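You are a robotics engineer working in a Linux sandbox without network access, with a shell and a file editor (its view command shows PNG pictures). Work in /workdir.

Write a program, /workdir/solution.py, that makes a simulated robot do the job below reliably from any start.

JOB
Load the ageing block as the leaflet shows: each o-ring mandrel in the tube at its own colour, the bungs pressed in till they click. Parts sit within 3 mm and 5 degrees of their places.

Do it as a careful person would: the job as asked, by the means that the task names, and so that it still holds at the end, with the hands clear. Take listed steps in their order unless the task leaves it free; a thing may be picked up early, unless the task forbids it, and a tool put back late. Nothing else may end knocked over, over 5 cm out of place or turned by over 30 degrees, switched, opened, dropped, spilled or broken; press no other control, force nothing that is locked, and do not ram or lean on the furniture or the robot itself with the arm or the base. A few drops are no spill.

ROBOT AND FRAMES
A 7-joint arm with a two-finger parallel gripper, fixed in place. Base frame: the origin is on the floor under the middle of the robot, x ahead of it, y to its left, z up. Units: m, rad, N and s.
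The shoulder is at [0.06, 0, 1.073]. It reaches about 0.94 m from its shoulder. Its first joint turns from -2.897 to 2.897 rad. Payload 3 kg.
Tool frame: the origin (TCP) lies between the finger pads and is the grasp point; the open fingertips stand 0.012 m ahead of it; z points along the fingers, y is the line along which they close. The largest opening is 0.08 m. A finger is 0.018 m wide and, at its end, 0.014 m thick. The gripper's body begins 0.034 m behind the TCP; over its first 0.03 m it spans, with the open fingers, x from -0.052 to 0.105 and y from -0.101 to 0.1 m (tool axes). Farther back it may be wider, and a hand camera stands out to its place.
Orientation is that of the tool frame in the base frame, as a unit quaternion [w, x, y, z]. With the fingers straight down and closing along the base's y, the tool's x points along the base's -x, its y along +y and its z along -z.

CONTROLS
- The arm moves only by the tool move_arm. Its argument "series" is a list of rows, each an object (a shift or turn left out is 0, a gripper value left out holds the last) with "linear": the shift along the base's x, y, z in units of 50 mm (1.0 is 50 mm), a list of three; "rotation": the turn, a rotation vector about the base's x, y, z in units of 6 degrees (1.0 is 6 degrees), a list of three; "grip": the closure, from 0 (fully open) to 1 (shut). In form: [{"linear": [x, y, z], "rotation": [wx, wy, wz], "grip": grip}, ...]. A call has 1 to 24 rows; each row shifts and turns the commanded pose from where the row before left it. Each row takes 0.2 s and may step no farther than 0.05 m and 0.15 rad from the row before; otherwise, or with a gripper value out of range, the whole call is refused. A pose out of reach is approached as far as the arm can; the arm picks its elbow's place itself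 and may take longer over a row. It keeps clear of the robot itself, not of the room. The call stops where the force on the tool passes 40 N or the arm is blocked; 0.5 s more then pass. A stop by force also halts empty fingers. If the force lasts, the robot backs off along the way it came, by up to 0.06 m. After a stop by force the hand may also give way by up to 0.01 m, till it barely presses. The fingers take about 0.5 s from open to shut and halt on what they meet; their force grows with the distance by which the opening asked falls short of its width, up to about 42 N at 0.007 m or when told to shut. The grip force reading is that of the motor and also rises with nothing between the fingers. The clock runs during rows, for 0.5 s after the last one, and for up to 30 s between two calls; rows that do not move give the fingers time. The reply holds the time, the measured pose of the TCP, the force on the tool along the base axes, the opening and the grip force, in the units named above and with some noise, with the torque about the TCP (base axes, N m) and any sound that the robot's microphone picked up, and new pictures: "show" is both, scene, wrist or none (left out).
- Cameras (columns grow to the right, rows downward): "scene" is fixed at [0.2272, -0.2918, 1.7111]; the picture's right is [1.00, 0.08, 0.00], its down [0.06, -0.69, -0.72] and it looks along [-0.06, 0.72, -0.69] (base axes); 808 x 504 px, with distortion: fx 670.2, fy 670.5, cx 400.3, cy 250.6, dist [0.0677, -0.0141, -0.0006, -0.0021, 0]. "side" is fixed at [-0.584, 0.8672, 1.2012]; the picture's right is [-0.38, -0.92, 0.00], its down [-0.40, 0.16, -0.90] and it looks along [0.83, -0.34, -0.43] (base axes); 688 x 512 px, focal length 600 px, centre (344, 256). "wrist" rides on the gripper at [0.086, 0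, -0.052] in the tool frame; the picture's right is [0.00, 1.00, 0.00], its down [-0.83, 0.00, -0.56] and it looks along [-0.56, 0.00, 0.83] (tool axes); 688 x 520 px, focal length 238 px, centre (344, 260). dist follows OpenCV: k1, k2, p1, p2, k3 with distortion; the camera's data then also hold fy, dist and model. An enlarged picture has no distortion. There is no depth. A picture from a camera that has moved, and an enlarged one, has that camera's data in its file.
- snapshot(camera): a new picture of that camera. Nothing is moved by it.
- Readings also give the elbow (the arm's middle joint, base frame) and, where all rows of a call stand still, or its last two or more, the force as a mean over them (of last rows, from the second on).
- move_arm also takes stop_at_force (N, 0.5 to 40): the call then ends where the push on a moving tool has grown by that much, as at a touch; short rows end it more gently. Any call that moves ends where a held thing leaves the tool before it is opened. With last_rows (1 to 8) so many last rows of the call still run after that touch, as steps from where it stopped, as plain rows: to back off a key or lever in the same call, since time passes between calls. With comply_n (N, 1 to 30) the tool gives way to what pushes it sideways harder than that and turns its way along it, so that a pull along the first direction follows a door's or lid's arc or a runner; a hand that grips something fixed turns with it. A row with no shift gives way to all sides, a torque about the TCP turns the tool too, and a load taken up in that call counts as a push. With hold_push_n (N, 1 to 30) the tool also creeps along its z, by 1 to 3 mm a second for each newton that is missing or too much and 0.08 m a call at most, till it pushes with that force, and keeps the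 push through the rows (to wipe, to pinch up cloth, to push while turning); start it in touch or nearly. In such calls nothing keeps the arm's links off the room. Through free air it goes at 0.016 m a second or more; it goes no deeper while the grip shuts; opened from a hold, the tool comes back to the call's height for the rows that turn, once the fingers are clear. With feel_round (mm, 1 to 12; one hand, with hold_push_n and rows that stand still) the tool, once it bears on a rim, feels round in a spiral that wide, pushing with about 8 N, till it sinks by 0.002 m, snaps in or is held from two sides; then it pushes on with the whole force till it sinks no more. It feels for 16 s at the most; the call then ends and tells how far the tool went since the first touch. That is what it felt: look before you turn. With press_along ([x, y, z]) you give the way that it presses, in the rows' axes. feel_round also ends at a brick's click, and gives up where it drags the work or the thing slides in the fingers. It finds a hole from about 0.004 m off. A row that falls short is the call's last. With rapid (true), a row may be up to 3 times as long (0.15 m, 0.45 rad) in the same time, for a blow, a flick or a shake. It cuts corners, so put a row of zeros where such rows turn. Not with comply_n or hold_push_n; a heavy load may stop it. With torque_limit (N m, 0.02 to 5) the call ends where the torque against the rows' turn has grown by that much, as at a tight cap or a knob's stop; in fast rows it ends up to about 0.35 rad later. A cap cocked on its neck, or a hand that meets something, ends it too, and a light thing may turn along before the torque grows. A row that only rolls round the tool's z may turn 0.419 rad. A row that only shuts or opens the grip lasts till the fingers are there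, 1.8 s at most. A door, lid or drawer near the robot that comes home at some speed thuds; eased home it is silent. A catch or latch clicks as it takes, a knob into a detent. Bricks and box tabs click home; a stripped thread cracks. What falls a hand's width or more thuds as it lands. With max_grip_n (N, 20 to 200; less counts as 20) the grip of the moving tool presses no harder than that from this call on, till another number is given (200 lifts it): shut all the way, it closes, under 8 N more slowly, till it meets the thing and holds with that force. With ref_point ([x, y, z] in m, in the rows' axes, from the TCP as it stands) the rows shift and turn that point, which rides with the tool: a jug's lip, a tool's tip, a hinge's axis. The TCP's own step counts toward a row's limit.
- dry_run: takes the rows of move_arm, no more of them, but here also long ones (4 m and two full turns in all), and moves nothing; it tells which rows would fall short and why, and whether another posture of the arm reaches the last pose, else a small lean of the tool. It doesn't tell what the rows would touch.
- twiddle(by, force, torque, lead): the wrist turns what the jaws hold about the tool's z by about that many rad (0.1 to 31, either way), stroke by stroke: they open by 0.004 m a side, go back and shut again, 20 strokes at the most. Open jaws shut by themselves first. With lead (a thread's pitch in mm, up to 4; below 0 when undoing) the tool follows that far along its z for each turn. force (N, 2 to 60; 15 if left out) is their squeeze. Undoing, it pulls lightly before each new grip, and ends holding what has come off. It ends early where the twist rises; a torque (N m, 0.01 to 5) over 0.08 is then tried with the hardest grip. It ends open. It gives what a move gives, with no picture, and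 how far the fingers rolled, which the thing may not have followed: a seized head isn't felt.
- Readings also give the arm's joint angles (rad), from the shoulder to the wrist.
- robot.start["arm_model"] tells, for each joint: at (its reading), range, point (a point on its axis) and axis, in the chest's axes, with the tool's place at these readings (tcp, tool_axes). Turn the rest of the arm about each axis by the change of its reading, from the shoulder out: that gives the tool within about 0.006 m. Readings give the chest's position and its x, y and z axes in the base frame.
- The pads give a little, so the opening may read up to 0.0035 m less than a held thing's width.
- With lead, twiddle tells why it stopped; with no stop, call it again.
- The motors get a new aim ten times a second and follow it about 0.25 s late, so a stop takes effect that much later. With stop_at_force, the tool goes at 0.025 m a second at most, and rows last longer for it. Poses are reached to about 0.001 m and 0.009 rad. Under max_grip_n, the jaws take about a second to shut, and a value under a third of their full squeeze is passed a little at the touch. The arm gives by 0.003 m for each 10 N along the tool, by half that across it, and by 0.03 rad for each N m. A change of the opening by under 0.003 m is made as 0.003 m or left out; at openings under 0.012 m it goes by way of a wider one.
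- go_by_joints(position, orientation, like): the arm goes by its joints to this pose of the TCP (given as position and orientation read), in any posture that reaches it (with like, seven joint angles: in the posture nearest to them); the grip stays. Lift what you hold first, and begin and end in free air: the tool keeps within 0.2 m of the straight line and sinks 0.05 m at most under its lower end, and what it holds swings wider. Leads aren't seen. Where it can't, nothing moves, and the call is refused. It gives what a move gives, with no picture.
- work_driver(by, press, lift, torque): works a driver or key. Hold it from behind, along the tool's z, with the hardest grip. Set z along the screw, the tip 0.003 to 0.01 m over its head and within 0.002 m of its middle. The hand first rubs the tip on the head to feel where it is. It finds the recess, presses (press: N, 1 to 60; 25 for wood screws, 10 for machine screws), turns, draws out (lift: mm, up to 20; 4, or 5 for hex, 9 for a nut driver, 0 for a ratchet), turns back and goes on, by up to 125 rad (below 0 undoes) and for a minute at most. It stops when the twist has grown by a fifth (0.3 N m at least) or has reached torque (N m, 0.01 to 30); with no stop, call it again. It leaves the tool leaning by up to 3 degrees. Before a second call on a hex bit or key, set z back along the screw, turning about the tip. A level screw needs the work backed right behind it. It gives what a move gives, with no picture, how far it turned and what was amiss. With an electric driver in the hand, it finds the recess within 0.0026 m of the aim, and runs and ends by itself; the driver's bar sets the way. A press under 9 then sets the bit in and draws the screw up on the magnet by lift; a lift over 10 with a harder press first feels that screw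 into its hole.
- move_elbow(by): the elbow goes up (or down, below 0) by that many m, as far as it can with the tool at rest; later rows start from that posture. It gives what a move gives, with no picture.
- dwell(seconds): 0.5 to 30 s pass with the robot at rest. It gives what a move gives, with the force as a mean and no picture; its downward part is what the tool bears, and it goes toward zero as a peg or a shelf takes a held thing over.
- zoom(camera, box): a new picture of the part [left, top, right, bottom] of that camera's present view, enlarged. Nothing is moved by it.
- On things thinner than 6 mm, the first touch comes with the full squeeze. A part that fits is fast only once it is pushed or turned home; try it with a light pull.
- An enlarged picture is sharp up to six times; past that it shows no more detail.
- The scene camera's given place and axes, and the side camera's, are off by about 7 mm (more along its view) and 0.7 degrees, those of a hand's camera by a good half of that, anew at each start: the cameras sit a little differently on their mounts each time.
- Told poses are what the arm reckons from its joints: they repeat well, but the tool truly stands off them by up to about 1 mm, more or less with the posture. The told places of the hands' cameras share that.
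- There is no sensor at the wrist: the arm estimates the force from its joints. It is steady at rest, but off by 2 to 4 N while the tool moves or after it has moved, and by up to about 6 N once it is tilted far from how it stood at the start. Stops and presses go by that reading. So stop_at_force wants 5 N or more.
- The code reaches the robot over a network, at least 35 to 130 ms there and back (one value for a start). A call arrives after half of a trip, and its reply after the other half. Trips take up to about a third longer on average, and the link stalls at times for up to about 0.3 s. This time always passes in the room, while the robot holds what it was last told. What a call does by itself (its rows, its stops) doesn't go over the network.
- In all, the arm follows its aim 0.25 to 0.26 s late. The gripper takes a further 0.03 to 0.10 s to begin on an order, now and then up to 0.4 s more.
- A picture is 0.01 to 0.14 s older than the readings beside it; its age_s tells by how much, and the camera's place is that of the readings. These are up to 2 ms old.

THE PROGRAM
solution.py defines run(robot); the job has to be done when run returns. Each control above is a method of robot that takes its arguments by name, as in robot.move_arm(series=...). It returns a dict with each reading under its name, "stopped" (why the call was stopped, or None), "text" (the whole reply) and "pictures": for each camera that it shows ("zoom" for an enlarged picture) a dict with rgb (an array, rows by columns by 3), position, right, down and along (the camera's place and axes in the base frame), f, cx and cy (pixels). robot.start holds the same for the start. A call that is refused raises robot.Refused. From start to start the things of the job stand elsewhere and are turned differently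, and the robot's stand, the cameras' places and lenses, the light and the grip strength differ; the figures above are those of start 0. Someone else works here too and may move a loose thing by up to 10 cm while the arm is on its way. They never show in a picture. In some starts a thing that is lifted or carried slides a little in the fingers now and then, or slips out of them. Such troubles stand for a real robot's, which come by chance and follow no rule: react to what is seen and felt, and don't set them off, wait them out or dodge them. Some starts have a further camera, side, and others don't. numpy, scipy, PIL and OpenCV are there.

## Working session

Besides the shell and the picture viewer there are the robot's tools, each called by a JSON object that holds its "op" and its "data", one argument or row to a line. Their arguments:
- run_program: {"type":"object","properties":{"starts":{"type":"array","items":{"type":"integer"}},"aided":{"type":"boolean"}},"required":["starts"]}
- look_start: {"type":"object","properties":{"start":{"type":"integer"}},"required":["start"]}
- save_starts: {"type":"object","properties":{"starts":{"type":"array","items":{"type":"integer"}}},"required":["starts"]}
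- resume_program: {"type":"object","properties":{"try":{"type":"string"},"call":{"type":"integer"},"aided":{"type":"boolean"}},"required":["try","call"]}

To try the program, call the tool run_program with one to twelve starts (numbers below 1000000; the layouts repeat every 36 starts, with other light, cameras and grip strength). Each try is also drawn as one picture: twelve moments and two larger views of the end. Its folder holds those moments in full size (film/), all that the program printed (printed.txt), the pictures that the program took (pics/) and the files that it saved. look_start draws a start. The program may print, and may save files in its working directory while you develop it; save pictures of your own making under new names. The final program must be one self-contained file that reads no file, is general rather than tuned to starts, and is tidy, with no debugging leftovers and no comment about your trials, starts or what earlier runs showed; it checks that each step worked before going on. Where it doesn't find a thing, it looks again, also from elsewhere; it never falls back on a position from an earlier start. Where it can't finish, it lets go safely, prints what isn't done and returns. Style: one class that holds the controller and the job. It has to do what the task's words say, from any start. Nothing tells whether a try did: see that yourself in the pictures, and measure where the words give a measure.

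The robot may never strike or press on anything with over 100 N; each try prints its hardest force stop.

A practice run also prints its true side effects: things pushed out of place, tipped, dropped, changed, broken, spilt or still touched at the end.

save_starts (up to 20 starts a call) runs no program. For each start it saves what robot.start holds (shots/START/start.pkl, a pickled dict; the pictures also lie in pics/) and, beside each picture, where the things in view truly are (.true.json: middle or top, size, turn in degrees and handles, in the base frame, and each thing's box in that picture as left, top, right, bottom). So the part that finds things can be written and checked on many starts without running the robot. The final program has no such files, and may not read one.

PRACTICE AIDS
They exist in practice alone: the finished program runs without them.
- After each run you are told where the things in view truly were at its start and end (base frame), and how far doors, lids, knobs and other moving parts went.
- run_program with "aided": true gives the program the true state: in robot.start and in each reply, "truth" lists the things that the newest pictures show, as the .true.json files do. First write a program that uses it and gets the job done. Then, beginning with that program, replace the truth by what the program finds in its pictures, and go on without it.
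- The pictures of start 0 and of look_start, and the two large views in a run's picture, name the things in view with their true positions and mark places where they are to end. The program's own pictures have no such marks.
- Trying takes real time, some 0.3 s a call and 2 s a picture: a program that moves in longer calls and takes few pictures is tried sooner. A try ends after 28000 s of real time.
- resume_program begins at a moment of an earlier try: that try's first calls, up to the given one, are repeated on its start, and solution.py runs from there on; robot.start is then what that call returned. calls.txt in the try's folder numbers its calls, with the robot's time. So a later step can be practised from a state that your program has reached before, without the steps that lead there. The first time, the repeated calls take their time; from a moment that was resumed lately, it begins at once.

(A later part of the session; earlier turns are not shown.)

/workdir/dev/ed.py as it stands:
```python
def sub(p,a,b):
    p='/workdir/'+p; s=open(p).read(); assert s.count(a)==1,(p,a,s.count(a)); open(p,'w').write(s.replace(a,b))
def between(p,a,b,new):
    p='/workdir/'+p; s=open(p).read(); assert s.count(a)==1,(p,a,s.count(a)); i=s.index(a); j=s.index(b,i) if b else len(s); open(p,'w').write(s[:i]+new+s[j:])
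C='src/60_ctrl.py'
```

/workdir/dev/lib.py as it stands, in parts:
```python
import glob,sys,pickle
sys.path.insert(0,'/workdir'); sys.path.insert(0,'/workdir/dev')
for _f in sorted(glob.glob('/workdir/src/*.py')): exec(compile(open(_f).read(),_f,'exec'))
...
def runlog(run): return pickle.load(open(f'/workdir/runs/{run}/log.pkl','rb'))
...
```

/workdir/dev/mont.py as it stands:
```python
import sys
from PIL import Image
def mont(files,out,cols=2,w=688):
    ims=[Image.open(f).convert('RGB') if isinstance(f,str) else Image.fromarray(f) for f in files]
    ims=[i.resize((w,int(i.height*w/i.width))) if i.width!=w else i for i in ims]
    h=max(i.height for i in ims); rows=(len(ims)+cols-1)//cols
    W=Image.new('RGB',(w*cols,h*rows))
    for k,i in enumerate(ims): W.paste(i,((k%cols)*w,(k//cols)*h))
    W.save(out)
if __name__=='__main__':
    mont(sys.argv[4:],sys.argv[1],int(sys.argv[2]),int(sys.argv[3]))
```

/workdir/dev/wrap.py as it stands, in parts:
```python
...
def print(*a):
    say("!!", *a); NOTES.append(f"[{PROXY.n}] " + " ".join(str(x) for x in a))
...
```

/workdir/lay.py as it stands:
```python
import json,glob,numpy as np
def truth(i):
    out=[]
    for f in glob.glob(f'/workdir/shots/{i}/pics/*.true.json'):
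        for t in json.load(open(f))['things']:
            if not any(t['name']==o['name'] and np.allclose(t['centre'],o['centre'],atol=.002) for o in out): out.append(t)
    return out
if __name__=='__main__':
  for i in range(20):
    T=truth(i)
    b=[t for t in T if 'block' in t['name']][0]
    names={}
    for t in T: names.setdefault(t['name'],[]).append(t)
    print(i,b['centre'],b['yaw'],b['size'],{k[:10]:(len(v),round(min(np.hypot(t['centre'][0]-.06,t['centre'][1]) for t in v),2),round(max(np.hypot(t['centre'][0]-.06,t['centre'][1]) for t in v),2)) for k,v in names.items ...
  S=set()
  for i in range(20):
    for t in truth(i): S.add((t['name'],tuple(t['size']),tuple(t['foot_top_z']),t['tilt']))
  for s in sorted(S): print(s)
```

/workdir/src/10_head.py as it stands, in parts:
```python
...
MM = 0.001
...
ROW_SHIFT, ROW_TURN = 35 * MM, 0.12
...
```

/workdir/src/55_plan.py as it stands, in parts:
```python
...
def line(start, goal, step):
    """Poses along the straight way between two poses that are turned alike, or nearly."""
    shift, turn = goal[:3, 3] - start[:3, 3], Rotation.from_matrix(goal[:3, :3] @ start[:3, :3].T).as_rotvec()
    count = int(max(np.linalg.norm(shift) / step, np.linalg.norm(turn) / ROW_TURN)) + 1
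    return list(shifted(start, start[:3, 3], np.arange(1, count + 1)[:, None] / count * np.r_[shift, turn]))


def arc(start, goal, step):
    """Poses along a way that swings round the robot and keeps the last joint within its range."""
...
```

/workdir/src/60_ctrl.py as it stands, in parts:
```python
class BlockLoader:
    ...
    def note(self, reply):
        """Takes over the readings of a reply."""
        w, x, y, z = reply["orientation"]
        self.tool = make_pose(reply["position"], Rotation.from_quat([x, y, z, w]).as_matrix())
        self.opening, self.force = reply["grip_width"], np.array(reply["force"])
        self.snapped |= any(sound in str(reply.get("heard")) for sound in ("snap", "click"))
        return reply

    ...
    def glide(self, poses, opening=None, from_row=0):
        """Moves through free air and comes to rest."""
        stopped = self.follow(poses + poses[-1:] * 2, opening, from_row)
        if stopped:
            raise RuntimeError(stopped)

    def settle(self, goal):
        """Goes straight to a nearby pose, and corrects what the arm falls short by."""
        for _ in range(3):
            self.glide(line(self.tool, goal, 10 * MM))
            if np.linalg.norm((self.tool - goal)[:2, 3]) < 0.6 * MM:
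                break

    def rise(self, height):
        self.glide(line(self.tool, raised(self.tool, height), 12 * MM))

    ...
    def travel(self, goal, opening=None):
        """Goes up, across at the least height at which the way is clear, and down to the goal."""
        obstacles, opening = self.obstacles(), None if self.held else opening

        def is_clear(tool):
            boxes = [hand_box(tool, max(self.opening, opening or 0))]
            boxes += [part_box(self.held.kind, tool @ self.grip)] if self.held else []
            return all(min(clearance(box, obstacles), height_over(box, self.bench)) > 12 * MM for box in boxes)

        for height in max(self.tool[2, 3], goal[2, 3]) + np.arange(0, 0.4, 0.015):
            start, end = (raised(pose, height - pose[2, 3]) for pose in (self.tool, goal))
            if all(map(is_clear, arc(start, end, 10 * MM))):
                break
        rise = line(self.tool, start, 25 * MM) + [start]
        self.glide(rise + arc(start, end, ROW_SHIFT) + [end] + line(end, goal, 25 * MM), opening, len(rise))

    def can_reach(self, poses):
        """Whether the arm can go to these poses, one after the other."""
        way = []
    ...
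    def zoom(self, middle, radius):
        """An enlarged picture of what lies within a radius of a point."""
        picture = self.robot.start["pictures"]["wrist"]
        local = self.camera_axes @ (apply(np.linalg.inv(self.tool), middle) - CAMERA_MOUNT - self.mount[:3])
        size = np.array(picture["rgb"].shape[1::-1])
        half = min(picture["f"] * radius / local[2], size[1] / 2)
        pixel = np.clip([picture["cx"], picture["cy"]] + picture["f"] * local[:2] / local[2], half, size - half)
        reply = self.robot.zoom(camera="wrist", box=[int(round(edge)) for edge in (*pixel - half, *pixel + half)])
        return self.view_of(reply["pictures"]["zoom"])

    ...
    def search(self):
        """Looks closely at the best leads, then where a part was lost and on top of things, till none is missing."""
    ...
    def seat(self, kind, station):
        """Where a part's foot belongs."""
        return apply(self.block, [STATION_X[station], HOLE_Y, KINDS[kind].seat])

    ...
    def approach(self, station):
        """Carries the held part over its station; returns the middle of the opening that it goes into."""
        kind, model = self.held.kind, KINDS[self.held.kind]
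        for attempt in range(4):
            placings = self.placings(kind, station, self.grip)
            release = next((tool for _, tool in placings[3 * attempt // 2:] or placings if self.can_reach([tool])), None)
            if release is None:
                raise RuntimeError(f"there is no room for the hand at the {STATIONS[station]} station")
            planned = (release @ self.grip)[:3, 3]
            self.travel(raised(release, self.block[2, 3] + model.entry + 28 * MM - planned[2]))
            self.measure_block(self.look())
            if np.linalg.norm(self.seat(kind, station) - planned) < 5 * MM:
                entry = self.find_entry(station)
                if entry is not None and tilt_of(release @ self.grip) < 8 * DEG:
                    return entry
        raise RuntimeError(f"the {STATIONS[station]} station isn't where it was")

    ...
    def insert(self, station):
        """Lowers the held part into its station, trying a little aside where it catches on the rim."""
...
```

View /workdir/start0/pics/000_scene.png

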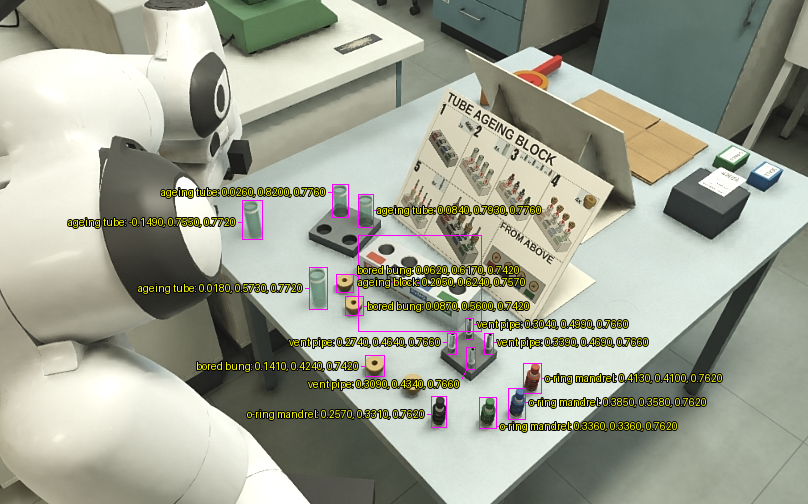

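```bash
cd /workdir && for s in 1 3; do echo "=== $s"; grep -v "^   \(held\|block\|tube\|mandrel\|bung\|pipe\)#" runs/018_start$s/detail.txt | cut -c1-200 | head -70; done
```

```text
=== 1
{('tube', 1): 0.3565507147755066, ('mandrel', 1): 0.4487911164340337, ('bung', 1): 0.2755942577392829, ('pipe', 3): 0.21886082926293182}
bench ['rack', 'stand'] bun:0.87 bun:0.86 bun:0.85 bun:0.85 blu:0.69 red:0.65 gre:0.65 bla:0.64 pip:0.59 pip:0.58 tub:0.54 tub:0.51 pip:0.50 pip:0.50 tub:0.49 tub:0.41 call 33
tube 0 tilt 0 call 34 t 65.0: at [-60. 652. 730.] turn 0 lean 0 plan s 3.0
   in: turn -18 foot-seat [0.1 0.6 0.3] w 0.0299
tube 1 tilt 0 call 55 t 99.7: at [ 48. 600. 730.] turn -1 lean 0 plan s 0.4
DROPPED at [ 47.1 599.2 919. ]
!! Setback: the tube was dropped for the test.
   not seated tube 1
   not seated tube 1
   not seated tube 1
bench ['rack', 'stand'] bun:0.88 bun:0.88 bun:0.87 bun:0.85 gre:0.70 blu:0.68 bla:0.63 red:0.63 pip:0.57 pip:0.57 tub:0.54 pip:0.53 pip:0.50 tub:0.44 call 94
   lead tube 0.42 [ 90.6 661.5 745. ] tilt 90 yaw 70
   lead tube 0.33 [ 90.6 663.  745. ] tilt 90 yaw -110
   lead tube 0.32 [587.1  19.5 745. ] tilt 90 yaw -130
   lead tube 0.27 [594.6  27.  745. ] tilt 90 yaw 46
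inspect [ 90.6 661.5 730. ] missing [('tube', None)]
   found tube None 0.36 [ 89.7 662.1 745.1] tilt 90 yaw 71
   -> True calls 94 101 s 17
tube 1 tilt 0 call 102 t 182.5: at [ 95. 776. 730.] turn 3 lean 12 plan s 1.4
   in: turn 16 foot-seat [ 0.4  1.  -0.1] w 0.0296
tube 2 tilt 0 call 122 t 212.3: at [  4. 785. 734.] turn -4 lean 12 plan s 0.4
   in: turn 21 foot-seat [0.2 1.1 0.1] w 0.03
!! Setback: no tube can be reached.
   not seated tube 3
   not seated tube 3
   not seated tube 3
bench ['rack', 'stand'] bun:0.88 bun:0.88 bun:0.87 bun:0.84 blu:0.70 gre:0.68 bla:0.66 red:0.63 pip:0.59 pip:0.57 pip:0.50 pip:0.50 call 171
   lead tube 0.42 [ 90.7 662.8 745. ] tilt 90 yaw 70
   lead tube 0.33 [ 90.7 662.8 745. ] tilt 90 yaw -110
   lead tube 0.3 [585.7  17.8 745. ] tilt 90 yaw -134
   lead tube 0.27 [596.2  26.8 745. ] tilt 90 yaw 46
inspect [ 90.7 662.8 730. ] missing [('tube', None)]
   found tube None 0.37 [ 89.1 661.6 745. ] tilt 90 yaw 71
   -> True calls 171 178 s 15
!! Setback: no tube can be reached.
   not seated tube 3
   not seated tube 3
   not seated tube 3
bench ['rack', 'stand'] bun:0.89 bun:0.88 bun:0.87 bun:0.83 gre:0.68 blu:0.66 bla:0.65 red:0.62 pip:0.60 pip:0.55 pip:0.55 pip:0.52 call 207
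   lead tube 0.4 [ 90.2 661.7 745. ] tilt 90 yaw 70
   lead tube 0.31 [ 85.7 649.7 745. ] tilt 90 yaw -110
   lead tube 0.22 [723.2 100.7 745. ] tilt 90 yaw 44
   lead tube 0.21 [823.7 202.7 745. ] tilt 90 yaw 48
inspect [ 90.2 661.7 730. ] missing [('tube', None)]
   found tube None 0.36 [ 89.6 661.8 744.9] tilt 90 yaw 71
   -> True calls 207 214 s 14
!! Setback: no tube can be reached.
   not seated tube 3
   not seated tube 3
   not seated tube 3
bench ['rack', 'stand'] bun:0.89 bun:0.89 bun:0.86 bun:0.86 gre:0.68 blu:0.66 bla:0.66 red:0.64 pip:0.60 pip:0.58 pip:0.56 pip:0.51 call 243
   lead tube 0.41 [ 90.5 662.8 745. ] tilt 90 yaw 70
   lead tube 0.33 [ 90.5 662.8 745. ] tilt 90 yaw -110
   lead tube 0.3 [555.5  50.8 745. ] tilt 90 yaw -134
   lead tube 0.3 [659.  155.8 745. ] tilt 90 yaw -136
inspect [ 90.5 662.8 730. ] missing [('tube', None)]
   found tube None 0.36 [ 89.2 661.8 745.1] tilt 90 yaw 71
   -> True calls 243 250 s 15
!! Setback: no tube can be reached.
   not seated tube 3
   not seated tube 3
   not seated tube 3
bench ['rack', 'stand'] bun:0.88 bun:0.88 bun:0.87 bun:0.85 blu:0.69 gre:0.69 bla:0.64 red:0.62 pip:0.61 pip:0.56 pip:0.51 pip:0.50 call 279
   lead tube 0.42 [ 90.4 661.4 745. ] tilt 90 yaw 70
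   lead tube 0.33 [ 90.4 662.9 745. ] tilt 90 yaw -110
   lead tube 0.31 [588.4  19.4 745. ] tilt 90 yaw -130
   lead tube 0.27 [595.9  28.4 745. ] tilt 90 yaw 46
inspect [ 90.4 661.4 730. ] missing [('tube', None)]
   found tube None 0.37 [ 89.1 661.8 745. ] tilt 90 yaw 71
   -> True calls 279 286 s 14
=== 3
{('tube', 1): 0.21566493521417548, ('mandrel', 3): 0.2560063135603623, ('bung', 1): 0.5272550249179442, ('pipe', 0): 0.37145110785633484}
bench ['rack', 'stand'] bun:0.79 bun:0.78 bun:0.75 bun:0.74 bla:0.68 gre:0.65 blu:0.61 red:0.59 pip:0.57 pip:0.51 pip:0.48 pip:0.46 tub:0.42 tub:0.41 tub:0.40 tub:0.36 call 30
tube 0 tilt 0 call 31 t 53.9: at [621. 463. 735.] turn 0 lean 0 plan s 2.9
   in: turn 7 foot-seat [ 0.9 -0.  -0.2] w 0.0298
tube 1 tilt 0 call 51 t 84.7: at [420. 525. 731.] turn 4 lean 0 plan s 1.0
DROPPED at [420.8 526.4 896.5]
!! Setback: the tube was dropped for the test.
   not seated tube 1
   not seated tube 1
   not seated tube 1
bench ['rack', 'stand'] bun:0.80 bun:0.78 bun:0.74 bun:0.72 gre:0.62 bla:0.61 pip:0.60 blu:0.59 red:0.57 pip:0.56 pip:0.51 pip:0.47 tub:0.41 tub:0.38 call 90
   lead tube 0.39 [455.2 478.5 745.6] tilt 90 yaw -58
   lead tube 0.29 [447.7 487.5 745.6] tilt 90 yaw 126
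   lead tube 0.26 [ 39.7 579.  773.1] tilt 0 yaw 0
   lead tube 0.23 [ 60.7 552.  773.1] tilt 180 yaw 140
inspect [455.2 478.5 730.6] missing [('tube', None)]
   found tube None 0.34 [453.7 477.9 745.6] tilt 90 yaw -57
   -> True calls 90 97 s 18
tube 1 tilt 0 call 98 t 165.9: at [430. 438. 731.] turn -10 lean 0 plan s 1.6
   in: turn -28 foot-seat [ 0.8 -0.5  0.1] w 0.0291
tube 2 tilt 0 call 119 t 195.7: at [493. 429. 731.] turn 25 lean 0 plan s 0.4
   in: turn -24 foot-seat [ 0.9 -0.2 -0. ] w 0.0295
tube 3 tilt 90 call 141 t 225.9: at [430. 513. 745.] turn 76 lean -12 plan s 1.3
put down call 150
   rest [450.  387.2 745.6] tilt 90
tube 3 tilt 90 call 159 t 256.7: at [450. 387. 746.] turn 87 lean -45 plan s 0.4
   in: turn 72 foot-seat [-0.8  1.3  0.6] w 0.0291
mandrel 0 tilt 0 call 181 t 292.4: at [635.  93. 731.] turn 1 lean 0 plan s 0.2
!! Setback: the red station isn't where it was.
bench ['rack', 'stand'] bun:0.82 bun:0.76 bun:0.74 bun:0.74 gre:0.64 bla:0.63 pip:0.60 pip:0.59 blu:0.58 pip:0.54 pip:0.47 call 219
!! Setback: the red station isn't where it was.
put down call 231
   rest [636.5  91.9 730.4] tilt 0
   not seated mandrel 0
   not seated mandrel 0
   not seated mandrel 0
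bench ['rack', 'stand'] bun:0.88 bun:0.84 bun:0.83 bun:0.82 gre:0.64 pip:0.59 bla:0.58 pip:0.57 blu:0.55 red:0.54 pip:0.54 pip:0.50 call 268
mandrel 0 tilt 0 call 269 t 422.4: at [635.  95. 731.] turn 1 lean 0 plan s 2.9
!! Setback: the red station isn't where it was.
bench ['rack', 'stand'] bun:0.86 bun:0.86 bun:0.85 bun:0.81 gre:0.68 bla:0.66 blu:0.61 pip:0.60 pip:0.60 pip:0.58 pip:0.55 call 309
!! Setback: the red station isn't where it was.
put down call 321
   rest [635.5  94.  730.4] tilt 0
   not seated mandrel 0
   not seated mandrel 0
   not seated mandrel 0
bench ['rack', 'stand'] bun:0.86 bun:0.85 bun:0.83 bun:0.80 gre:0.69 bla:0.64 pip:0.63 pip:0.63 red:0.62 blu:0.62 pip:0.57 pip:0.51 call 358
mandrel 0 tilt 0 call 359 t 553.9: at [637.  96. 731.] turn 1 lean 0 plan s 2.7
!! Setback: the red station isn't where it was.
bench ['rack', 'stand'] bun:0.87 bun:0.85 bun:0.84 bun:0.82 gre:0.66 pip:0.62 bla:0.62 pip:0.62 blu:0.60 pip:0.58 pip:0.53 call 398
!! Setback: the red station isn't where it was.
put down call 410
   rest [636.   94.2 730.3] tilt 0
   not seated mandrel 0
   not seated mandrel 0
   not seated mandrel 0
bench ['rack', 'stand'] bun:0.86 bun:0.86 bun:0.85 bun:0.81 bla:0.66 gre:0.66 red:0.63 blu:0.61 pip:0.59 pip:0.55 pip:0.55 pip:0.54 call 447
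mandrel 0 tilt 0 call 448 t 687.6: at [636.  96. 731.] turn 1 lean 0 plan s 3.0
!! Setback: the red station isn't where it was.
put down call 468
   rest [635.1  95.  730.3] tilt 0
mandrel 1 tilt 0 call 478 t 732.4: at [585. -56. 731.] turn -4 lean 0 plan s 0.2
!! Setback: the black station isn't where it was.
bench ['rack', 'stand'] bun:0.85 bun:0.85 bun:0.82 bun:0.82 gre:0.68 pip:0.65 pip:0.64 red:0.62 blu:0.62 pip:0.56 pip:0.53 call 516
!! Setback: the black station isn't where it was.
put down call 528
   rest [583.6 -56.7 730.4] tilt 0
   not seated mandrel 1
   not seated mandrel 1
   not seated mandrel 1
```

```bash
cd /workdir && for s in 6 9; do echo "=== $s"; grep -v "^   \(held\|block\|tube\|mandrel\|bung\|pipe\)#" runs/018_start$s/detail.txt | cut -c1-200 | head -75; done
```

```text
=== 6
{('tube', 1): 0.5483425949520183, ('mandrel', 3): 0.2484548801907323, ('bung', 3): 0.4845311153190094, ('pipe', 2): 0.446080385950448}
bench ['rack', 'stand'] bun:0.89 bun:0.87 bun:0.86 bun:0.86 bla:0.71 blu:0.69 red:0.66 gre:0.64 pip:0.63 pip:0.61 pip:0.60 tub:0.55 tub:0.55 pip:0.55 tub:0.50 tub:0.38 call 24
tube 0 tilt 0 call 25 t 48.0: at [214. 431. 730.] turn 0 lean 0 plan s 3.3
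   in: turn 8 foot-seat [ 0.4  0.4 -0.2] w 0.0299
tube 1 tilt 0 call 45 t 81.9: at [283. 711. 730.] turn -3 lean 0 plan s 0.3
   heard thud call 57
DROPPED at [469.3 578.9 919.6]
!! Setback: the tube was dropped for the test.
   not seated tube 1
   not seated tube 1
   not seated tube 1
bench ['rack', 'stand'] bun:0.89 bun:0.89 bun:0.88 bun:0.87 bla:0.70 blu:0.68 red:0.66 gre:0.65 pip:0.61 pip:0.60 pip:0.60 pip:0.54 tub:0.53 tub:0.48 tub:0.38 call 86
tube 1 tilt 0 call 87 t 150.0: at [441. 605. 730.] turn 2 lean 0 plan s 3.9
   in: turn -26 foot-seat [ 0.4  0.1 -0.2] w 0.0299
tube 2 tilt 0 call 107 t 184.1: at [264. 487. 730.] turn 3 lean 0 plan s 0.3
   STOP 117 stopped in row 4: the held thing left the tool; the commanded pose is now the measured one
!! Setback: the tube slipped out of the fingers.
   not seated tube 2
   not seated tube 2
   not seated tube 2
bench ['rack', 'stand'] bun:0.90 bun:0.87 bun:0.86 bun:0.85 blu:0.70 bla:0.69 gre:0.66 red:0.65 pip:0.63 pip:0.63 pip:0.59 tub:0.55 pip:0.54 tub:0.39 call 146
tube 2 tilt 0 call 147 t 245.5: at [264. 488. 730.] turn 3 lean 0 plan s 4.1
   in: turn -31 foot-seat [ 0.1  0.5 -0.4] w 0.029
tube 3 tilt 0 call 168 t 280.5: at [373. 653. 734.] turn -4 lean 0 plan s 0.2
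   in: turn 54 foot-seat [ 0.2  0.4 -0.1] w 0.0299
mandrel 0 tilt 0 call 189 t 308.0: at [696. 249. 730.] turn -1 lean 0 plan s 0.2
!! Setback: the red station isn't where it was.
bench ['rack', 'stand'] bun:0.90 bun:0.87 bun:0.86 bun:0.85 blu:0.74 bla:0.71 pip:0.64 gre:0.63 pip:0.62 pip:0.60 pip:0.52 call 228
!! Setback: the red station isn't where it was.
put down call 240
   rest [695.1 248.8 730. ] tilt 0
   not seated mandrel 0
   not seated mandrel 0
   not seated mandrel 0
bench ['rack', 'stand'] bun:0.90 bun:0.87 bun:0.87 bun:0.85 bla:0.68 red:0.67 gre:0.67 blu:0.67 pip:0.64 pip:0.61 pip:0.59 pip:0.51 call 278
mandrel 0 tilt 0 call 279 t 455.3: at [694. 250. 730.] turn -1 lean 0 plan s 2.9
!! Setback: the red station isn't where it was.
bench ['rack', 'stand'] bun:0.90 bun:0.87 bun:0.86 bun:0.85 bla:0.75 blu:0.63 gre:0.62 pip:0.60 pip:0.60 pip:0.57 pip:0.53 call 318
!! Setback: the red station isn't where it was.
put down call 330
   rest [694.4 249.3 730.1] tilt 0
   not seated mandrel 0
   not seated mandrel 0
   not seated mandrel 0
bench ['rack', 'stand'] bun:0.90 bun:0.87 bun:0.86 bun:0.85 blu:0.71 bla:0.69 red:0.66 gre:0.65 pip:0.63 pip:0.61 pip:0.59 pip:0.52 call 366
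mandrel 0 tilt 0 call 367 t 598.8: at [695. 249. 730.] turn -1 lean 0 plan s 2.7
!! Setback: the red station isn't where it was.
bench ['rack', 'stand'] bun:0.90 bun:0.87 bun:0.86 bun:0.84 bla:0.71 gre:0.70 blu:0.67 pip:0.66 pip:0.63 pip:0.58 pip:0.54 call 408
!! Setback: the red station isn't where it was.
put down call 420
   rest [695.3 249.7 730. ] tilt 0
   not seated mandrel 0
   not seated mandrel 0
   not seated mandrel 0
bench ['rack', 'stand'] bun:0.90 bun:0.87 bun:0.85 bun:0.85 bla:0.74 red:0.66 blu:0.63 pip:0.62 pip:0.61 gre:0.59 pip:0.58 pip:0.56 call 457
mandrel 0 tilt 0 call 458 t 750.2: at [695. 249. 730.] turn -1 lean 0 plan s 3.0
!! Setback: the red station isn't where it was.
put down call 478
   rest [695.5 249.4 730.1] tilt 0
mandrel 1 tilt 0 call 486 t 792.7: at [650. 209. 730.] turn 1 lean 0 plan s 0.2
   STOP 496 stopped in row 5: the held thing left the tool; the commanded pose is now the measured one
!! Setback: the mandrel slipped out of the fingers.
   not seated mandrel 1
   not seated mandrel 1
   not seated mandrel 1
bench ['rack', 'stand'] bun:0.88 bun:0.86 bun:0.86 bun:0.85 blu:0.70 red:0.69 pip:0.67 gre:0.67 pip:0.63 pip:0.62 pip:0.58 call 524
   lead mandrel 0.63 [614.  230.  741.8] tilt 91 yaw 148
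   lead mandrel 0.43 [612.5 231.5 741.8] tilt 91 yaw -28
   lead mandrel 0.32 [252.5 213.5 762.3] tilt 0 yaw 0
   lead mandrel 0.31 [ 66.5 285.5 762.3] tilt 0 yaw 0
inspect [614.  230.  730.3] missing [('mandrel', 'black')]
   found mandrel black 0.69 [613.4 230.  741.8] tilt 91 yaw 149
   -> True calls 524 531 s 15
!! Setback: no mandrel can be reached.
   not seated mandrel 1
=== 9
{('tube', 1): 0.4282331395230639, ('mandrel', 1): 0.20542714307103901, ('bung', 2): 0.23343452062546333, ('pipe', 1): 0.3763961460450379}
bench ['rack', 'stand'] bun:0.88 bun:0.88 bun:0.88 bun:0.87 blu:0.68 bla:0.67 gre:0.65 pip:0.65 red:0.64 pip:0.60 tub:0.58 pip:0.55 tub:0.53 pip:0.52 tub:0.44 tub:0.36 call 24
tube 0 tilt 0 call 25 t 47.0: at [590. 432. 734.] turn 1 lean 0 plan s 3.2
   in: turn -37 foot-seat [0.3 0.2 0.5] w 0.0298
tube 1 tilt 0 call 45 t 78.8: at [494. 347. 730.] turn 1 lean 0 plan s 0.3
DROPPED at [520.5 336.5 888.2]
!! Setback: the tube was dropped for the test.
   not seated tube 1
   not seated tube 1
   not seated tube 1
bench ['rack', 'stand'] bun:0.90 bun:0.89 bun:0.89 bun:0.86 red:0.65 gre:0.64 blu:0.64 bla:0.63 tub:0.55 tub:0.55 tub:0.46 call 85
   lead pipe 0.49 [583.  409.1 736.7] tilt 93 yaw 10
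   lead pipe 0.46 [584.5 407.6 738.8] tilt 82 yaw -170
   lead pipe 0.46 [581.5 407.6 738.8] tilt 82 yaw 2
   lead pipe 0.44 [584.5 409.1 736.7] tilt 93 yaw -174
inspect [583.  409.1 729.9] missing [('pipe', None)]
   -> False calls 85 92 s 19
inspect [749.5 196.1 729.9] missing [('pipe', None)]
   -> False calls 92 99 s 15
inspect [520.5 336.5 729.9] missing [('pipe', None)]
   -> False calls 99 106 s 15
inspect [743.5 274.1 729.9] missing [('pipe', None)]
   -> False calls 106 113 s 15
inspect [616.  470.6 729.9] missing [('pipe', None)]
   -> False calls 113 120 s 15
inspect [554.5 460.6 751.9] missing [('pipe', None)]
   -> False calls 120 127 s 15
inspect [1147.5  780.6  751.9] missing [('pipe', None)]
   -> False calls 127 127 s 0
inspect [660.4 301.7 784.9] missing [('pipe', None)]
   -> False calls 127 134 s 14
inspect [604.6 195.4 784.9] missing [('pipe', None)]
   -> False calls 134 141 s 14
tube 1 tilt 0 call 142 t 281.1: at [495. 346. 730.] turn 1 lean 0 plan s 1.1
   in: turn -4 foot-seat [-0.2  0.6  0.2] w 0.0298
tube 2 tilt 0 call 163 t 311.6: at [459. 514. 730.] turn -2 lean 0 plan s 0.2
   in: turn -11 foot-seat [1.2 0.4 0.1] w 0.0291
tube 3 tilt 0 call 184 t 340.9: at [646. 643. 730.] turn 2 lean 32 plan s 0.4
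   in: turn 3 foot-seat [ 0.5 -0.   0.2] w 0.0288
mandrel 0 tilt 0 call 208 t 374.5: at [466. -30. 730.] turn 4 lean 0 plan s 0.2
!! Setback: the red station isn't where it was.
bench ['rack', 'stand'] bun:0.89 bun:0.89 bun:0.89 bun:0.86 bla:0.68 blu:0.67 gre:0.66 pip:0.63 pip:0.62 pip:0.56 pip:0.52 call 247
!! Setback: the red station isn't where it was.
put down call 259
   rest [466.7 -29.7 729.7] tilt 0
   not seated mandrel 0
   not seated mandrel 0
   not seated mandrel 0
bench ['rack', 'stand'] bun:0.91 bun:0.90 bun:0.90 bun:0.87 bla:0.67 pip:0.66 red:0.66 gre:0.64 blu:0.63 pip:0.62 pip:0.56 pip:0.53 call 296
mandrel 0 tilt 0 call 297 t 516.2: at [466. -29. 730.] turn 4 lean 0 plan s 2.8
!! Setback: the red station isn't where it was.
bench ['rack', 'stand'] bun:0.91 bun:0.90 bun:0.90 bun:0.87 bla:0.67 blu:0.67 pip:0.67 pip:0.65 gre:0.64 pip:0.56 pip:0.55 call 336
!! Setback: the red station isn't where it was.
put down call 348
   rest [466.1 -29.3 729.7] tilt 0
   not seated mandrel 0
   not seated mandrel 0
   not seated mandrel 0
bench ['rack', 'stand'] bun:0.91 bun:0.90 bun:0.90 bun:0.86 red:0.68 blu:0.66 gre:0.65 bla:0.65 pip:0.61 pip:0.61 pip:0.57 pip:0.51 call 384
mandrel 0 tilt 0 call 385 t 654.2: at [466. -30. 730.] turn 4 lean 0 plan s 3.2
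!! Setback: the red station isn't where it was.
bench ['rack', 'stand'] bun:0.90 bun:0.90 bun:0.89 bun:0.86 bla:0.68 pip:0.66 gre:0.65 blu:0.64 pip:0.60 pip:0.55 pip:0.53 call 425
!! Setback: the red station isn't where it was.
put down call 437
   rest [467.3 -30.2 729.7] tilt 0
   not seated mandrel 0
   not seated mandrel 0
   not seated mandrel 0
bench ['rack', 'stand'] bun:0.90 bun:0.90 bun:0.89 bun:0.87 bla:0.68 gre:0.65 red:0.65 blu:0.65 pip:0.65 pip:0.61 pip:0.55 pip:0.54 call 472
mandrel 0 tilt 0 call 473 t 797.9: at [466. -32. 730.] turn 4 lean 0 plan s 3.3
!! Setback: the red station isn't where it was.
put down call 495
   rest [466.8 -30.3 729.7] tilt 0
mandrel 1 tilt 0 call 503 t 845.5: at [421.  64. 730.] turn 0 lean 0 plan s 0.2
DROPPED at [422.   65.9 877.1]
```

```bash
cd /workdir && for s in 1 3 6 9; do echo "=== $s"; grep -n "STOP" -B3 runs/018_start$s/detail.txt | grep -v "#[0-9]* 0\." | cut -c1-220 | head -40; done; grep -n "^#125[0-4] " runs/018_start9/texts.txt | cut -c1-500
```

```text
=== 1
=== 3
=== 6
52-tube 2 tilt 0 call 107 t 184.1: at [264. 487. 730.] turn 3 lean 0 plan s 0.3
55:   STOP 117 stopped in row 4: the held thing left the tool; the commanded pose is now the measured one
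--
200-mandrel 1 tilt 0 call 486 t 792.7: at [650. 209. 730.] turn 1 lean 0 plan s 0.2
203:   STOP 496 stopped in row 5: the held thing left the tool; the commanded pose is now the measured one
--
256-   lead mandrel 0.29 [249.8 217.4 762.3] tilt 0 yaw 0
257-   lead mandrel 0.28 [215.3 244.4 762.3] tilt 0 yaw 0
258-inspect [  2.3 692.9 730.3] missing [('mandrel', 'black')]
259:   STOP 597 stopped in row 12: the force on the tool passed its limit at 59 N (the readings are from after the stop); the commanded pose is now the measured one
--
316-   lead mandrel 0.28 [278.  603.2 762.3] tilt 0 yaw 0
317-   lead mandrel 0.28 [339.5  39.2 762.3] tilt 0 yaw 0
318-inspect [  2.  691.7 730.3] missing [('mandrel', 'black')]
319:   STOP 713 stopped in row 8: the force on the tool passed its limit at 42 N (the readings are from after the stop); the commanded pose is now the measured one
--
335-inspect [253.7 215.1 730.3] missing [('mandrel', 'black')]
336-   -> False calls 753 761 s 24
337-inspect [-28.3 699.6 730.3] missing [('mandrel', 'black')]
338:   STOP 762 stopped in row 22: the force on the tool passed its limit at 91 N (the readings are from after the stop); the commanded pose is now the measured one
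--
508-inspect [630.   13.6 730.3] missing [('mandrel', 'black'), ('mandrel', 'green')]
509-   -> False calls 1156 1164 s 15
510-inspect [-26.8 703.1 730.3] missing [('mandrel', 'black'), ('mandrel', 'green')]
511:   STOP 1166 stopped in row 14: the force on the tool passed its limit at 54 N (the readings are from after the stop); the commanded pose is now the measured one
--
566-inspect [630.   13.6 730.3] missing [('mandrel', 'black'), ('mandrel', 'green')]
567-   -> False calls 1302 1310 s 15
568-inspect [-29.2 727.7 730.3] missing [('mandrel', 'black'), ('mandrel', 'green')]
569:   STOP 1312 stopped in row 14: the force on the tool passed its limit at 48 N (the readings are from after the stop); the commanded pose is now the measured one
--
615-inspect [ 79.6 302.5 730.3] missing [('mandrel', 'black'), ('mandrel', 'green')]
616-   -> False calls 1413 1421 s 18
617-inspect [-26.9 688.  730.3] missing [('mandrel', 'black'), ('mandrel', 'green')]
618:   STOP 1422 stopped in row 13: the force on the tool passed its limit at 96 N (the readings are from after the stop); the commanded pose is now the measured one
--
639-inspect [630.   13.6 730.3] missing [('mandrel', 'black'), ('mandrel', 'green')]
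640-   -> False calls 1467 1474 s 12
641-inspect [-10.1 716.4 730.3] missing [('mandrel', 'black'), ('mandrel', 'green')]
642:   STOP 1476 stopped in row 14: the force on the tool passed its limit at 47 N (the readings are from after the stop); the commanded pose is now the measured one
=== 9
246-   lead pipe 0.52 [175.  739.9 738.8] tilt 82 yaw 172
247-   lead pipe 0.49 [175.  735.4 736.7] tilt 93 yaw 4
248-inspect [173.5 736.9 729.9] missing [('mandrel', 'black'), ('pipe', None)]
249:   STOP 598 stopped in row 13: the force on the tool passed its limit at 52 N (the readings are from after the stop); the commanded pose is now the measured one
--
264-   lead pipe 0.47 [179.3 738.8 738.8] tilt 82 yaw -176
265-   lead pipe 0.45 [596.3 273.8 736.7] tilt 93 yaw 60
266-inspect [180.8 732.8 729.9] missing [('mandrel', 'black'), ('pipe', None)]
267:   STOP 631 stopped in row 14: the force on the tool passed its limit at 47 N (the readings are from after the stop); the commanded pose is now the measured one
--
282-   lead pipe 0.51 [179.5 732.6 738.8] tilt 82 yaw -168
283-   lead pipe 0.44 [592.  264.6 736.7] tilt 93 yaw 60
284-inspect [178.  735.6 729.9] missing [('mandrel', 'black'), ('pipe', None)]
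285:   STOP 665 stopped in row 13: the force on the tool passed its limit at 52 N (the readings are from after the stop); the commanded pose is now the measured one
--
345-   heard thud call 799
346:   STOP 799 stopped in row 11: the held thing left the tool; the commanded pose is now the measured one
--
521-inspect [174.7 241.9 729.9] missing [('mandrel', 'black'), ('pipe', None)]
522-   -> False calls 1245 1252 s 22
523-inspect [609.7 300.4 729.9] missing [('mandrel', 'black'), ('pipe', None)]
524:   STOP 1253 stopped in row 24: the force on the tool passed its limit at 40 N (the readings are from after the stop); the commanded pose is now the measured one
--
551-   found pipe None 0.84 [582.5  21.9 765.9] tilt 0 yaw 0
552-   -> True calls 1302 1309 s 14
553-inspect [341.1 810.3 729.9] missing [('mandrel', 'black')]
554:   STOP 1311 stopped in row 10: the force on the tool passed its limit at 47 N (the readings are from after the stop); the commanded pose is now the measured one
--
570-inspect [449.4 784.8 729.9] missing [('mandrel', 'black')]
571-   -> False calls 1352 1352 s 0
572-inspect [341.4 799.8 729.9] missing [('mandrel', 'black')]
573:   STOP 1354 stopped in row 18: the force on the tool passed its limit at 86 N (the readings are from after the stop); the commanded pose is now the measured one
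--
722-   lead mandrel 0.33 [ 438.8 -340.5  741.4] tilt 91 yaw 12
723-   lead mandrel 0.33 [362.3 795.  741.4] tilt 91 yaw -32
724-inspect [362.3 795.  729.9] missing [('mandrel', 'black'), ('mandrel', 'green')]
725:   STOP 1720 stopped in row 16: the force on the tool passed its limit at 40 N (the readings are from after the stop); the commanded pose is now the measured one
1321:#1250 zoom {'camera': 'wrist', 'box': [281, 94, 439, 252]} 3.29 times; it has an f, cx and cy of its own=
1322:#1251 move_arm {'series': 19} t=2397.1 | position=[0.1955, 0.2469, 0.9396] | force=[-0.6, -1.3, 0.7] | grip_width=0.0128 | finger_force=46.8 | joint angles=[-1.33, 1.023, 2.152, 3.033, -0.997, 1.021, 0.649] | out of reach, approached as far as the arm can=row 3 (row 3: the arm would meet the robot's body; short by 0.002 m and 0.105 rad) | stops so far=3, the hardest at 52 N
1323:#1252 zoom {'camera': 'wrist', 'box': [281, 94, 439, 252]} 3.29 times; it has an f, cx and cy of its own=
1324:#1253 move_arm {'series': 24} stopped=stopped in row 24: the force on the tool passed its limit at 40 N (the readings are from after the stop); the commanded pose is now the measured one | t=2405.3 | position=[0.6092, 0.3011, 0.8483] | force=[1.4, -2.3, -0.9] | mean force=[-8.85, -11.22, 28.09] | grip_width=0.0128 | finger_force=47.4 | joint angles=[-0.515, 0.859, 0.984, 2.059, -1.534, 0.517, 1.007] | stops so far=4, the hardest at 52 N | stopped in row 24=the force on the tool passed its l
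1325:#1254 dry_run {'series': 2} every row is in reach=
```

```bash
cd /workdir && sed -n 200,262p runs/018_start6/detail.txt | grep -v "#[0-9]* 0\." | cut -c1-160; echo; sed -n 222,250p runs/018_start9/detail.txt | grep -v "#[0-9]* 0\." | cut -c1-160; python3 - <<'E'
import sys; sys.path.insert(0,'dev')
from lib import *
for run in ('018_start6','018_start9'):
    L=runlog(run)
    for l in L:
        if l[0]=='inspect' and 500<l[1][0] if l[0]=='inspect' and l[1] else False:
            if l[1][0]<640:
                print(run,l[1],l[3], [ (t['name'][:8],np.round(t['centre'],3).tolist()) for t in l[4] if 'mandrel' in t['name']])
E
```

```text
mandrel 1 tilt 0 call 486 t 792.7: at [650. 209. 730.] turn 1 lean 0 plan s 0.2
   STOP 496 stopped in row 5: the held thing left the tool; the commanded pose is now the measured one
!! Setback: the mandrel slipped out of the fingers.
   not seated mandrel 1
   not seated mandrel 1
   not seated mandrel 1
bench ['rack', 'stand'] bun:0.88 bun:0.86 bun:0.86 bun:0.85 blu:0.70 red:0.69 pip:0.67 gre:0.67 pip:0.63 pip:0.62 pip:0.58 call 524
   lead mandrel 0.63 [614.  230.  741.8] tilt 91 yaw 148
   lead mandrel 0.43 [612.5 231.5 741.8] tilt 91 yaw -28
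   lead mandrel 0.32 [252.5 213.5 762.3] tilt 0 yaw 0
   lead mandrel 0.31 [ 66.5 285.5 762.3] tilt 0 yaw 0
inspect [614.  230.  730.3] missing [('mandrel', 'black')]
   found mandrel black 0.69 [613.4 230.  741.8] tilt 91 yaw 149
   -> True calls 524 531 s 15
!! Setback: no mandrel can be reached.
   not seated mandrel 1
   not seated mandrel 1
   not seated mandrel 1
bench ['rack', 'stand'] bun:0.90 bun:0.89 bun:0.88 bun:0.85 gre:0.70 blu:0.69 red:0.69 pip:0.69 pip:0.65 pip:0.65 pip:0.64 call 560
   lead mandrel 0.63 [614.  229.3 741.8] tilt 91 yaw 148
   lead mandrel 0.44 [612.5 230.8 741.8] tilt 91 yaw -28
   lead mandrel 0.35 [-17.5 751.3 762.3] tilt 0 yaw 0
   lead mandrel 0.35 [ 17.  707.8 762.3] tilt 0 yaw 0
inspect [614.  229.3 730.3] missing [('mandrel', 'black')]
   found mandrel black 0.68 [613.4 229.9 741.8] tilt 90 yaw 148
   -> True calls 560 567 s 17
!! Setback: no mandrel can be reached.
   not seated mandrel 1
   not seated mandrel 1
   not seated mandrel 1
bench ['rack', 'stand'] bun:0.90 bun:0.89 bun:0.87 bun:0.86 pip:0.69 red:0.68 blu:0.68 pip:0.67 gre:0.66 pip:0.64 pip:0.57 call 595
   lead mandrel 0.37 [  2.3 692.9 741.8] tilt 91 yaw -98
   lead mandrel 0.29 [255.8 217.4 762.3] tilt 0 yaw 0
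   lead mandrel 0.29 [249.8 217.4 762.3] tilt 0 yaw 0
   lead mandrel 0.28 [215.3 244.4 762.3] tilt 0 yaw 0
inspect [  2.3 692.9 730.3] missing [('mandrel', 'black')]
   STOP 597 stopped in row 12: the force on the tool passed its limit at 59 N (the readings are from after the stop); the commanded pose is now the measured one
!! Setback: stopped in row 12: the force on the tool passed its limit at 59 N (the readings are from after the stop); the commanded pose is now the measured one

   lead mandrel 0.34 [579.8  49.9 741.4] tilt 91 yaw -112
   lead mandrel 0.33 [267.8   4.9 761.9] tilt 0 yaw 0
   lead mandrel 0.32 [578.3  39.4 741.4] tilt 91 yaw 92
inspect [134.3 472.9 729.9] missing [('mandrel', 'black')]
   -> False calls 542 550 s 19
inspect [579.8  49.9 729.9] missing [('mandrel', 'black')]
   -> False calls 550 558 s 17
inspect [422.   65.9 729.9] missing [('mandrel', 'black')]
   found mandrel black 0.72 [451.7 107.4 741.4] tilt 91 yaw 24
   -> True calls 558 565 s 14
!! Setback: no mandrel can be reached.
   not seated mandrel 1
   not seated mandrel 1
   not seated mandrel 1
bench ['rack', 'stand'] bun:0.87 bun:0.87 bun:0.86 bun:0.86 red:0.66 blu:0.64 gre:0.62 pip:0.61 pip:0.59 pip:0.51 call 594
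   lead pipe 0.58 [173.5 736.9 736.7] tilt 93 yaw -172
   lead pipe 0.54 [592.2  66.  765.9] tilt 0 yaw 0
   lead pipe 0.52 [175.  739.9 738.8] tilt 82 yaw 172
   lead pipe 0.49 [175.  735.4 736.7] tilt 93 yaw 4
inspect [173.5 736.9 729.9] missing [('mandrel', 'black'), ('pipe', None)]
   STOP 598 stopped in row 13: the force on the tool passed its limit at 52 N (the readings are from after the stop); the commanded pose is now the measured one
!! Setback: stopped in row 13: the force on the tool passed its limit at 52 N (the readings are from after the stop); the commanded pose is now the measured one
018_start6 [526, 528, 531] [0.614 0.23  0.73 ] [('o-ring m', [0.695, 0.248, 0.762]), ('o-ring m', [0.615, 0.228, 0.741]), ('o-ring m', [0.646, 0.104, 0.762]), ('o-ring m', [0.631, 0.012, 0.762])]
018_start6 [562, 564, 567] [0.614 0.229 0.73 ] [('o-ring m', [0.695, 0.248, 0.762]), ('o-ring m', [0.615, 0.228, 0.741]), ('o-ring m', [0.646, 0.104, 0.762]), ('o-ring m', [0.631, 0.012, 0.762])]
018_start6 [628, 630, 633] [0.338 0.052 0.73 ] [('o-ring m', [0.695, 0.248, 0.762]), ('o-ring m', [0.615, 0.228, 0.741]), ('o-ring m', [0.646, 0.104, 0.762]), ('o-ring m', [0.631, 0.012, 0.762])]
018_start6 [636, 638, 640] [-0.029  0.733  0.73 ] [('o-ring m', [0.695, 0.248, 0.762]), ('o-ring m', [0.615, 0.228, 0.741]), ('o-ring m', [0.646, 0.104, 0.762]), ('o-ring m', [0.631, 0.012, 0.762])]
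018_start9 [545, 547, 550] [0.134 0.473 0.73 ] [('o-ring m', [0.466, -0.03, 0.762]), ('o-ring m', [0.451, 0.108, 0.741]), ('o-ring m', [0.527, -0.056, 0.762]), ('o-ring m', [0.476, -0.119, 0.762])]
018_start9 [553, 555, 558] [0.58 0.05 0.73] [('o-ring m', [0.466, -0.03, 0.762]), ('o-ring m', [0.451, 0.108, 0.741]), ('o-ring m', [0.527, -0.056, 0.762]), ('o-ring m', [0.476, -0.119, 0.762])]
018_start9 [560, 562, 565] [0.422 0.066 0.73 ] [('o-ring m', [0.466, -0.03, 0.762]), ('o-ring m', [0.451, 0.108, 0.741]), ('o-ring m', [0.527, -0.056, 0.762]), ('o-ring m', [0.476, -0.119, 0.762])]
```

```bash
cd /workdir && cp -r src src_old3 && cat > /tmp/e1.py <<'E'
import sys; sys.path.insert(0,'/workdir/dev')
from ed import *
sub(C,'if np.linalg.norm(self.seat(kind, station) - planned) < 5 * MM:','if np.linalg.norm((self.seat(kind, station) - planned)[:2]) < 5 * MM:')
sub(C,'''        self.opening, self.force = reply["grip_width"], np.array(reply["force"])
''','''        self.opening, self.force, self.joints = reply["grip_width"], np.array(reply["force"]), reply["joint angles"]
''')
sub(C,'''            if np.linalg.norm((self.tool - goal)[:2, 3]) < 0.6 * MM:
                break
''','''            if np.linalg.norm((self.tool - goal)[:2, 3]) < 0.6 * MM:
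                break
        if np.linalg.norm((self.tool - goal)[:3, 3]) > 6 * MM:
            raise RuntimeError("the arm fell short")
''')
sub(C,'''        self.glide(rise + arc(start, end, ROW_SHIFT) + [end] + line(end, goal, 25 * MM), opening, len(rise))
''','''        self.glide(rise + arc(start, end, ROW_SHIFT) + [end] + line(end, goal, 25 * MM), opening, len(rise))
        if abs(self.joints[2]) > 0.35 and abs(self.joints[1]) > 0.2:
            self.note(self.robot.move_elbow(by=0.1))
''')
sub(C,'''        size = np.array(picture["rgb"].shape[1::-1])
        half = min(picture["f"] * radius / local[2], size[1] / 2)
        pixel = np.clip([picture["cx"], picture["cy"]] + picture["f"] * local[:2] / local[2], half, size - half)
''','''        size, scale = np.array(picture["rgb"].shape[1::-1]), picture["f"] / max(local[2], 0.02)
        half = min(scale * radius, size[1] / 2)
        pixel = np.clip([picture["cx"], picture["cy"]] + scale * local[:2], half, size - half)
''')
E
python3 /tmp/e1.py; grep -h "move_elbow" runs/*/texts.txt | head -3 | cut -c1-400; python3 - <<'E'
import re,glob
import numpy as np
for run in ['017_start0','017_start4','017_start7','018_start3']:
    rows=[]
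    for l in open(f'/workdir/runs/{run}/texts.txt'):
        m=re.search(r'^#(\d+) move_arm.*position=(\[.*?\]).*joint angles=(\[.*?\])',l)
        if m: rows.append([int(m.group(1)),*eval(m.group(2)),*eval(m.group(3))])
    r=np.array(rows); np.set_printoptions(precision=2,suppress=True,linewidth=150)
    print(run); print(r[::max(1,len(r)//9)])
E
```

```text
017_start0
[[  1.     0.22   0.63   1.04   0.63   0.45   0.82   1.7   -0.35   1.15   0.22]
 [ 62.    -0.15   0.75   0.81   1.59   1.02   0.34   1.29  -0.4    0.68   0.11]
 [117.     0.28   0.58   0.86   0.85   0.49   0.35   2.06  -0.13   0.46  -0.5 ]
 [170.     0.39   0.36   0.83   0.67   0.27   0.15   2.45  -0.11   0.43   0.05]
 [227.     0.14   0.68   0.85   1.09   0.74   0.43   1.65  -0.4    0.83  -0.06]
 [271.     0.09   0.56   0.79   1.01   0.59   0.48   2.13  -0.52   0.54   0.48]
 [321.     0.28   0.58   0.85   0.34   0.86   0.93   1.83  -0.61   0.91  -1.61]
 [363.     0.14   0.68   0.9    1.1    0.65   0.42   1.65  -0.33   0.91   0.43]
 [417.     0.28   0.59   0.93   0.78   0.37   0.44   2.05  -0.28   0.59   0.19]
 [478.     0.28   0.58   0.93   1.84   0.49  -0.69   1.9    0.39   0.89  -0.27]]
017_start4
[[  1.     0.24  -0.57   1.04  -1.16   0.18  -0.12   1.92   0.03   1.04  -0.02]
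 [ 51.     0.61  -0.48   0.83  -0.79   0.85   0.08   1.41  -0.08   0.88   0.01]
 [ 95.     0.53  -0.33   0.8   -0.73   0.52   0.11   2.11  -0.11   0.51   0.16]
 [141.     0.22  -0.57   0.92  -1.11   0.32  -0.19   2.08   0.08   0.75   0.04]
 [187.     0.33  -0.56   0.9   -1.     0.45  -0.12   1.92   0.07   0.78   0.23]
 [226.     0.16  -0.57   0.88  -0.84   0.41  -0.56   2.12   0.34   0.69  -0.75]
 [270.     0.28  -0.57   0.85  -0.71   0.56  -0.5    1.99   0.41   0.69  -0.78]
 [305.     0.33  -0.57   0.84  -0.59   0.65  -0.56   1.9    0.51   0.73  -0.57]
 [349.     0.22  -0.57   0.93  -0.45   0.44  -0.88   2.07   0.47   0.8   -0.21]]
017_start7
[[  1.     0.25   0.68   1.04   1.14   0.53   0.2    1.42  -0.11   1.21   0.06]
 [ 74.     0.08   0.76   0.81   1.38   0.92   0.19   1.43  -0.18   0.6   -0.13]
 [146.     0.2    0.68   0.9    1.27   0.62   0.11   1.65  -0.09   0.85   0.2 ]
 [216.    -0.11   0.41   1.04   1.78  -0.29   0.17   2.47   0.06   0.96  -0.04]
 [284.     0.2    0.68   0.85   1.15   0.74   0.25   1.6   -0.23   0.84  -1.65]
 [356.     0.22   0.43   0.79   1.79   0.39  -0.48   2.48   0.54   0.35  -0.21]
 [438.     0.21   0.41   0.94   1.83  -0.14  -0.62   2.59  -0.14   0.67   0.1 ]
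 [524.     0.62   0.43   1.04   1.2    0.65  -0.74   1.39   0.44   1.28  -0.23]
 [607.    -0.22   0.59   1.04   2.38   0.37  -0.42   1.68   0.17   1.12  -0.11]
 [688.     0.2    0.68   0.9    1.9    0.74  -0.66   1.61   0.53   0.95  -0.16]]
018_start3
[[   1.      0.65    0.27    1.04    0.25    0.35    0.2     1.69   -0.07    1.11    0.04]
 [ 136.      0.66    0.26    0.87    0.56    0.59   -0.17    1.78    0.14    0.78    0.33]
 [ 270.      0.63    0.1     0.83    2.12   -1.33   -1.77    1.98   -1.42    1.3     0.75]
 [ 417.      0.63    0.1     0.8     2.15   -1.27   -1.89    2.01   -1.45    1.14    0.95]
 [ 561.      0.38    0.46    0.94    2.81   -1.15   -1.59    2.08   -1.21    1.35    0.73]
 [ 711.      0.58   -0.06    0.79    1.74   -1.33   -1.84    2.16   -1.5     1.22    0.73]
 [ 854.      0.37    0.59    0.94    2.08    1.45   -1.63    1.62    1.45    1.62   -0.64]
 [1002.      0.66    0.26    0.92    1.43    1.38   -1.55    1.69    1.38    1.53   -1.29]
 [1141.      0.41   -0.03    0.94    1.97    0.83   -1.95    2.76    0.94    1.01   -0.68]
 [1286.      0.52    0.      0.84    1.57    1.42   -1.46    2.47    1.64    1.34   -0.91]]
```

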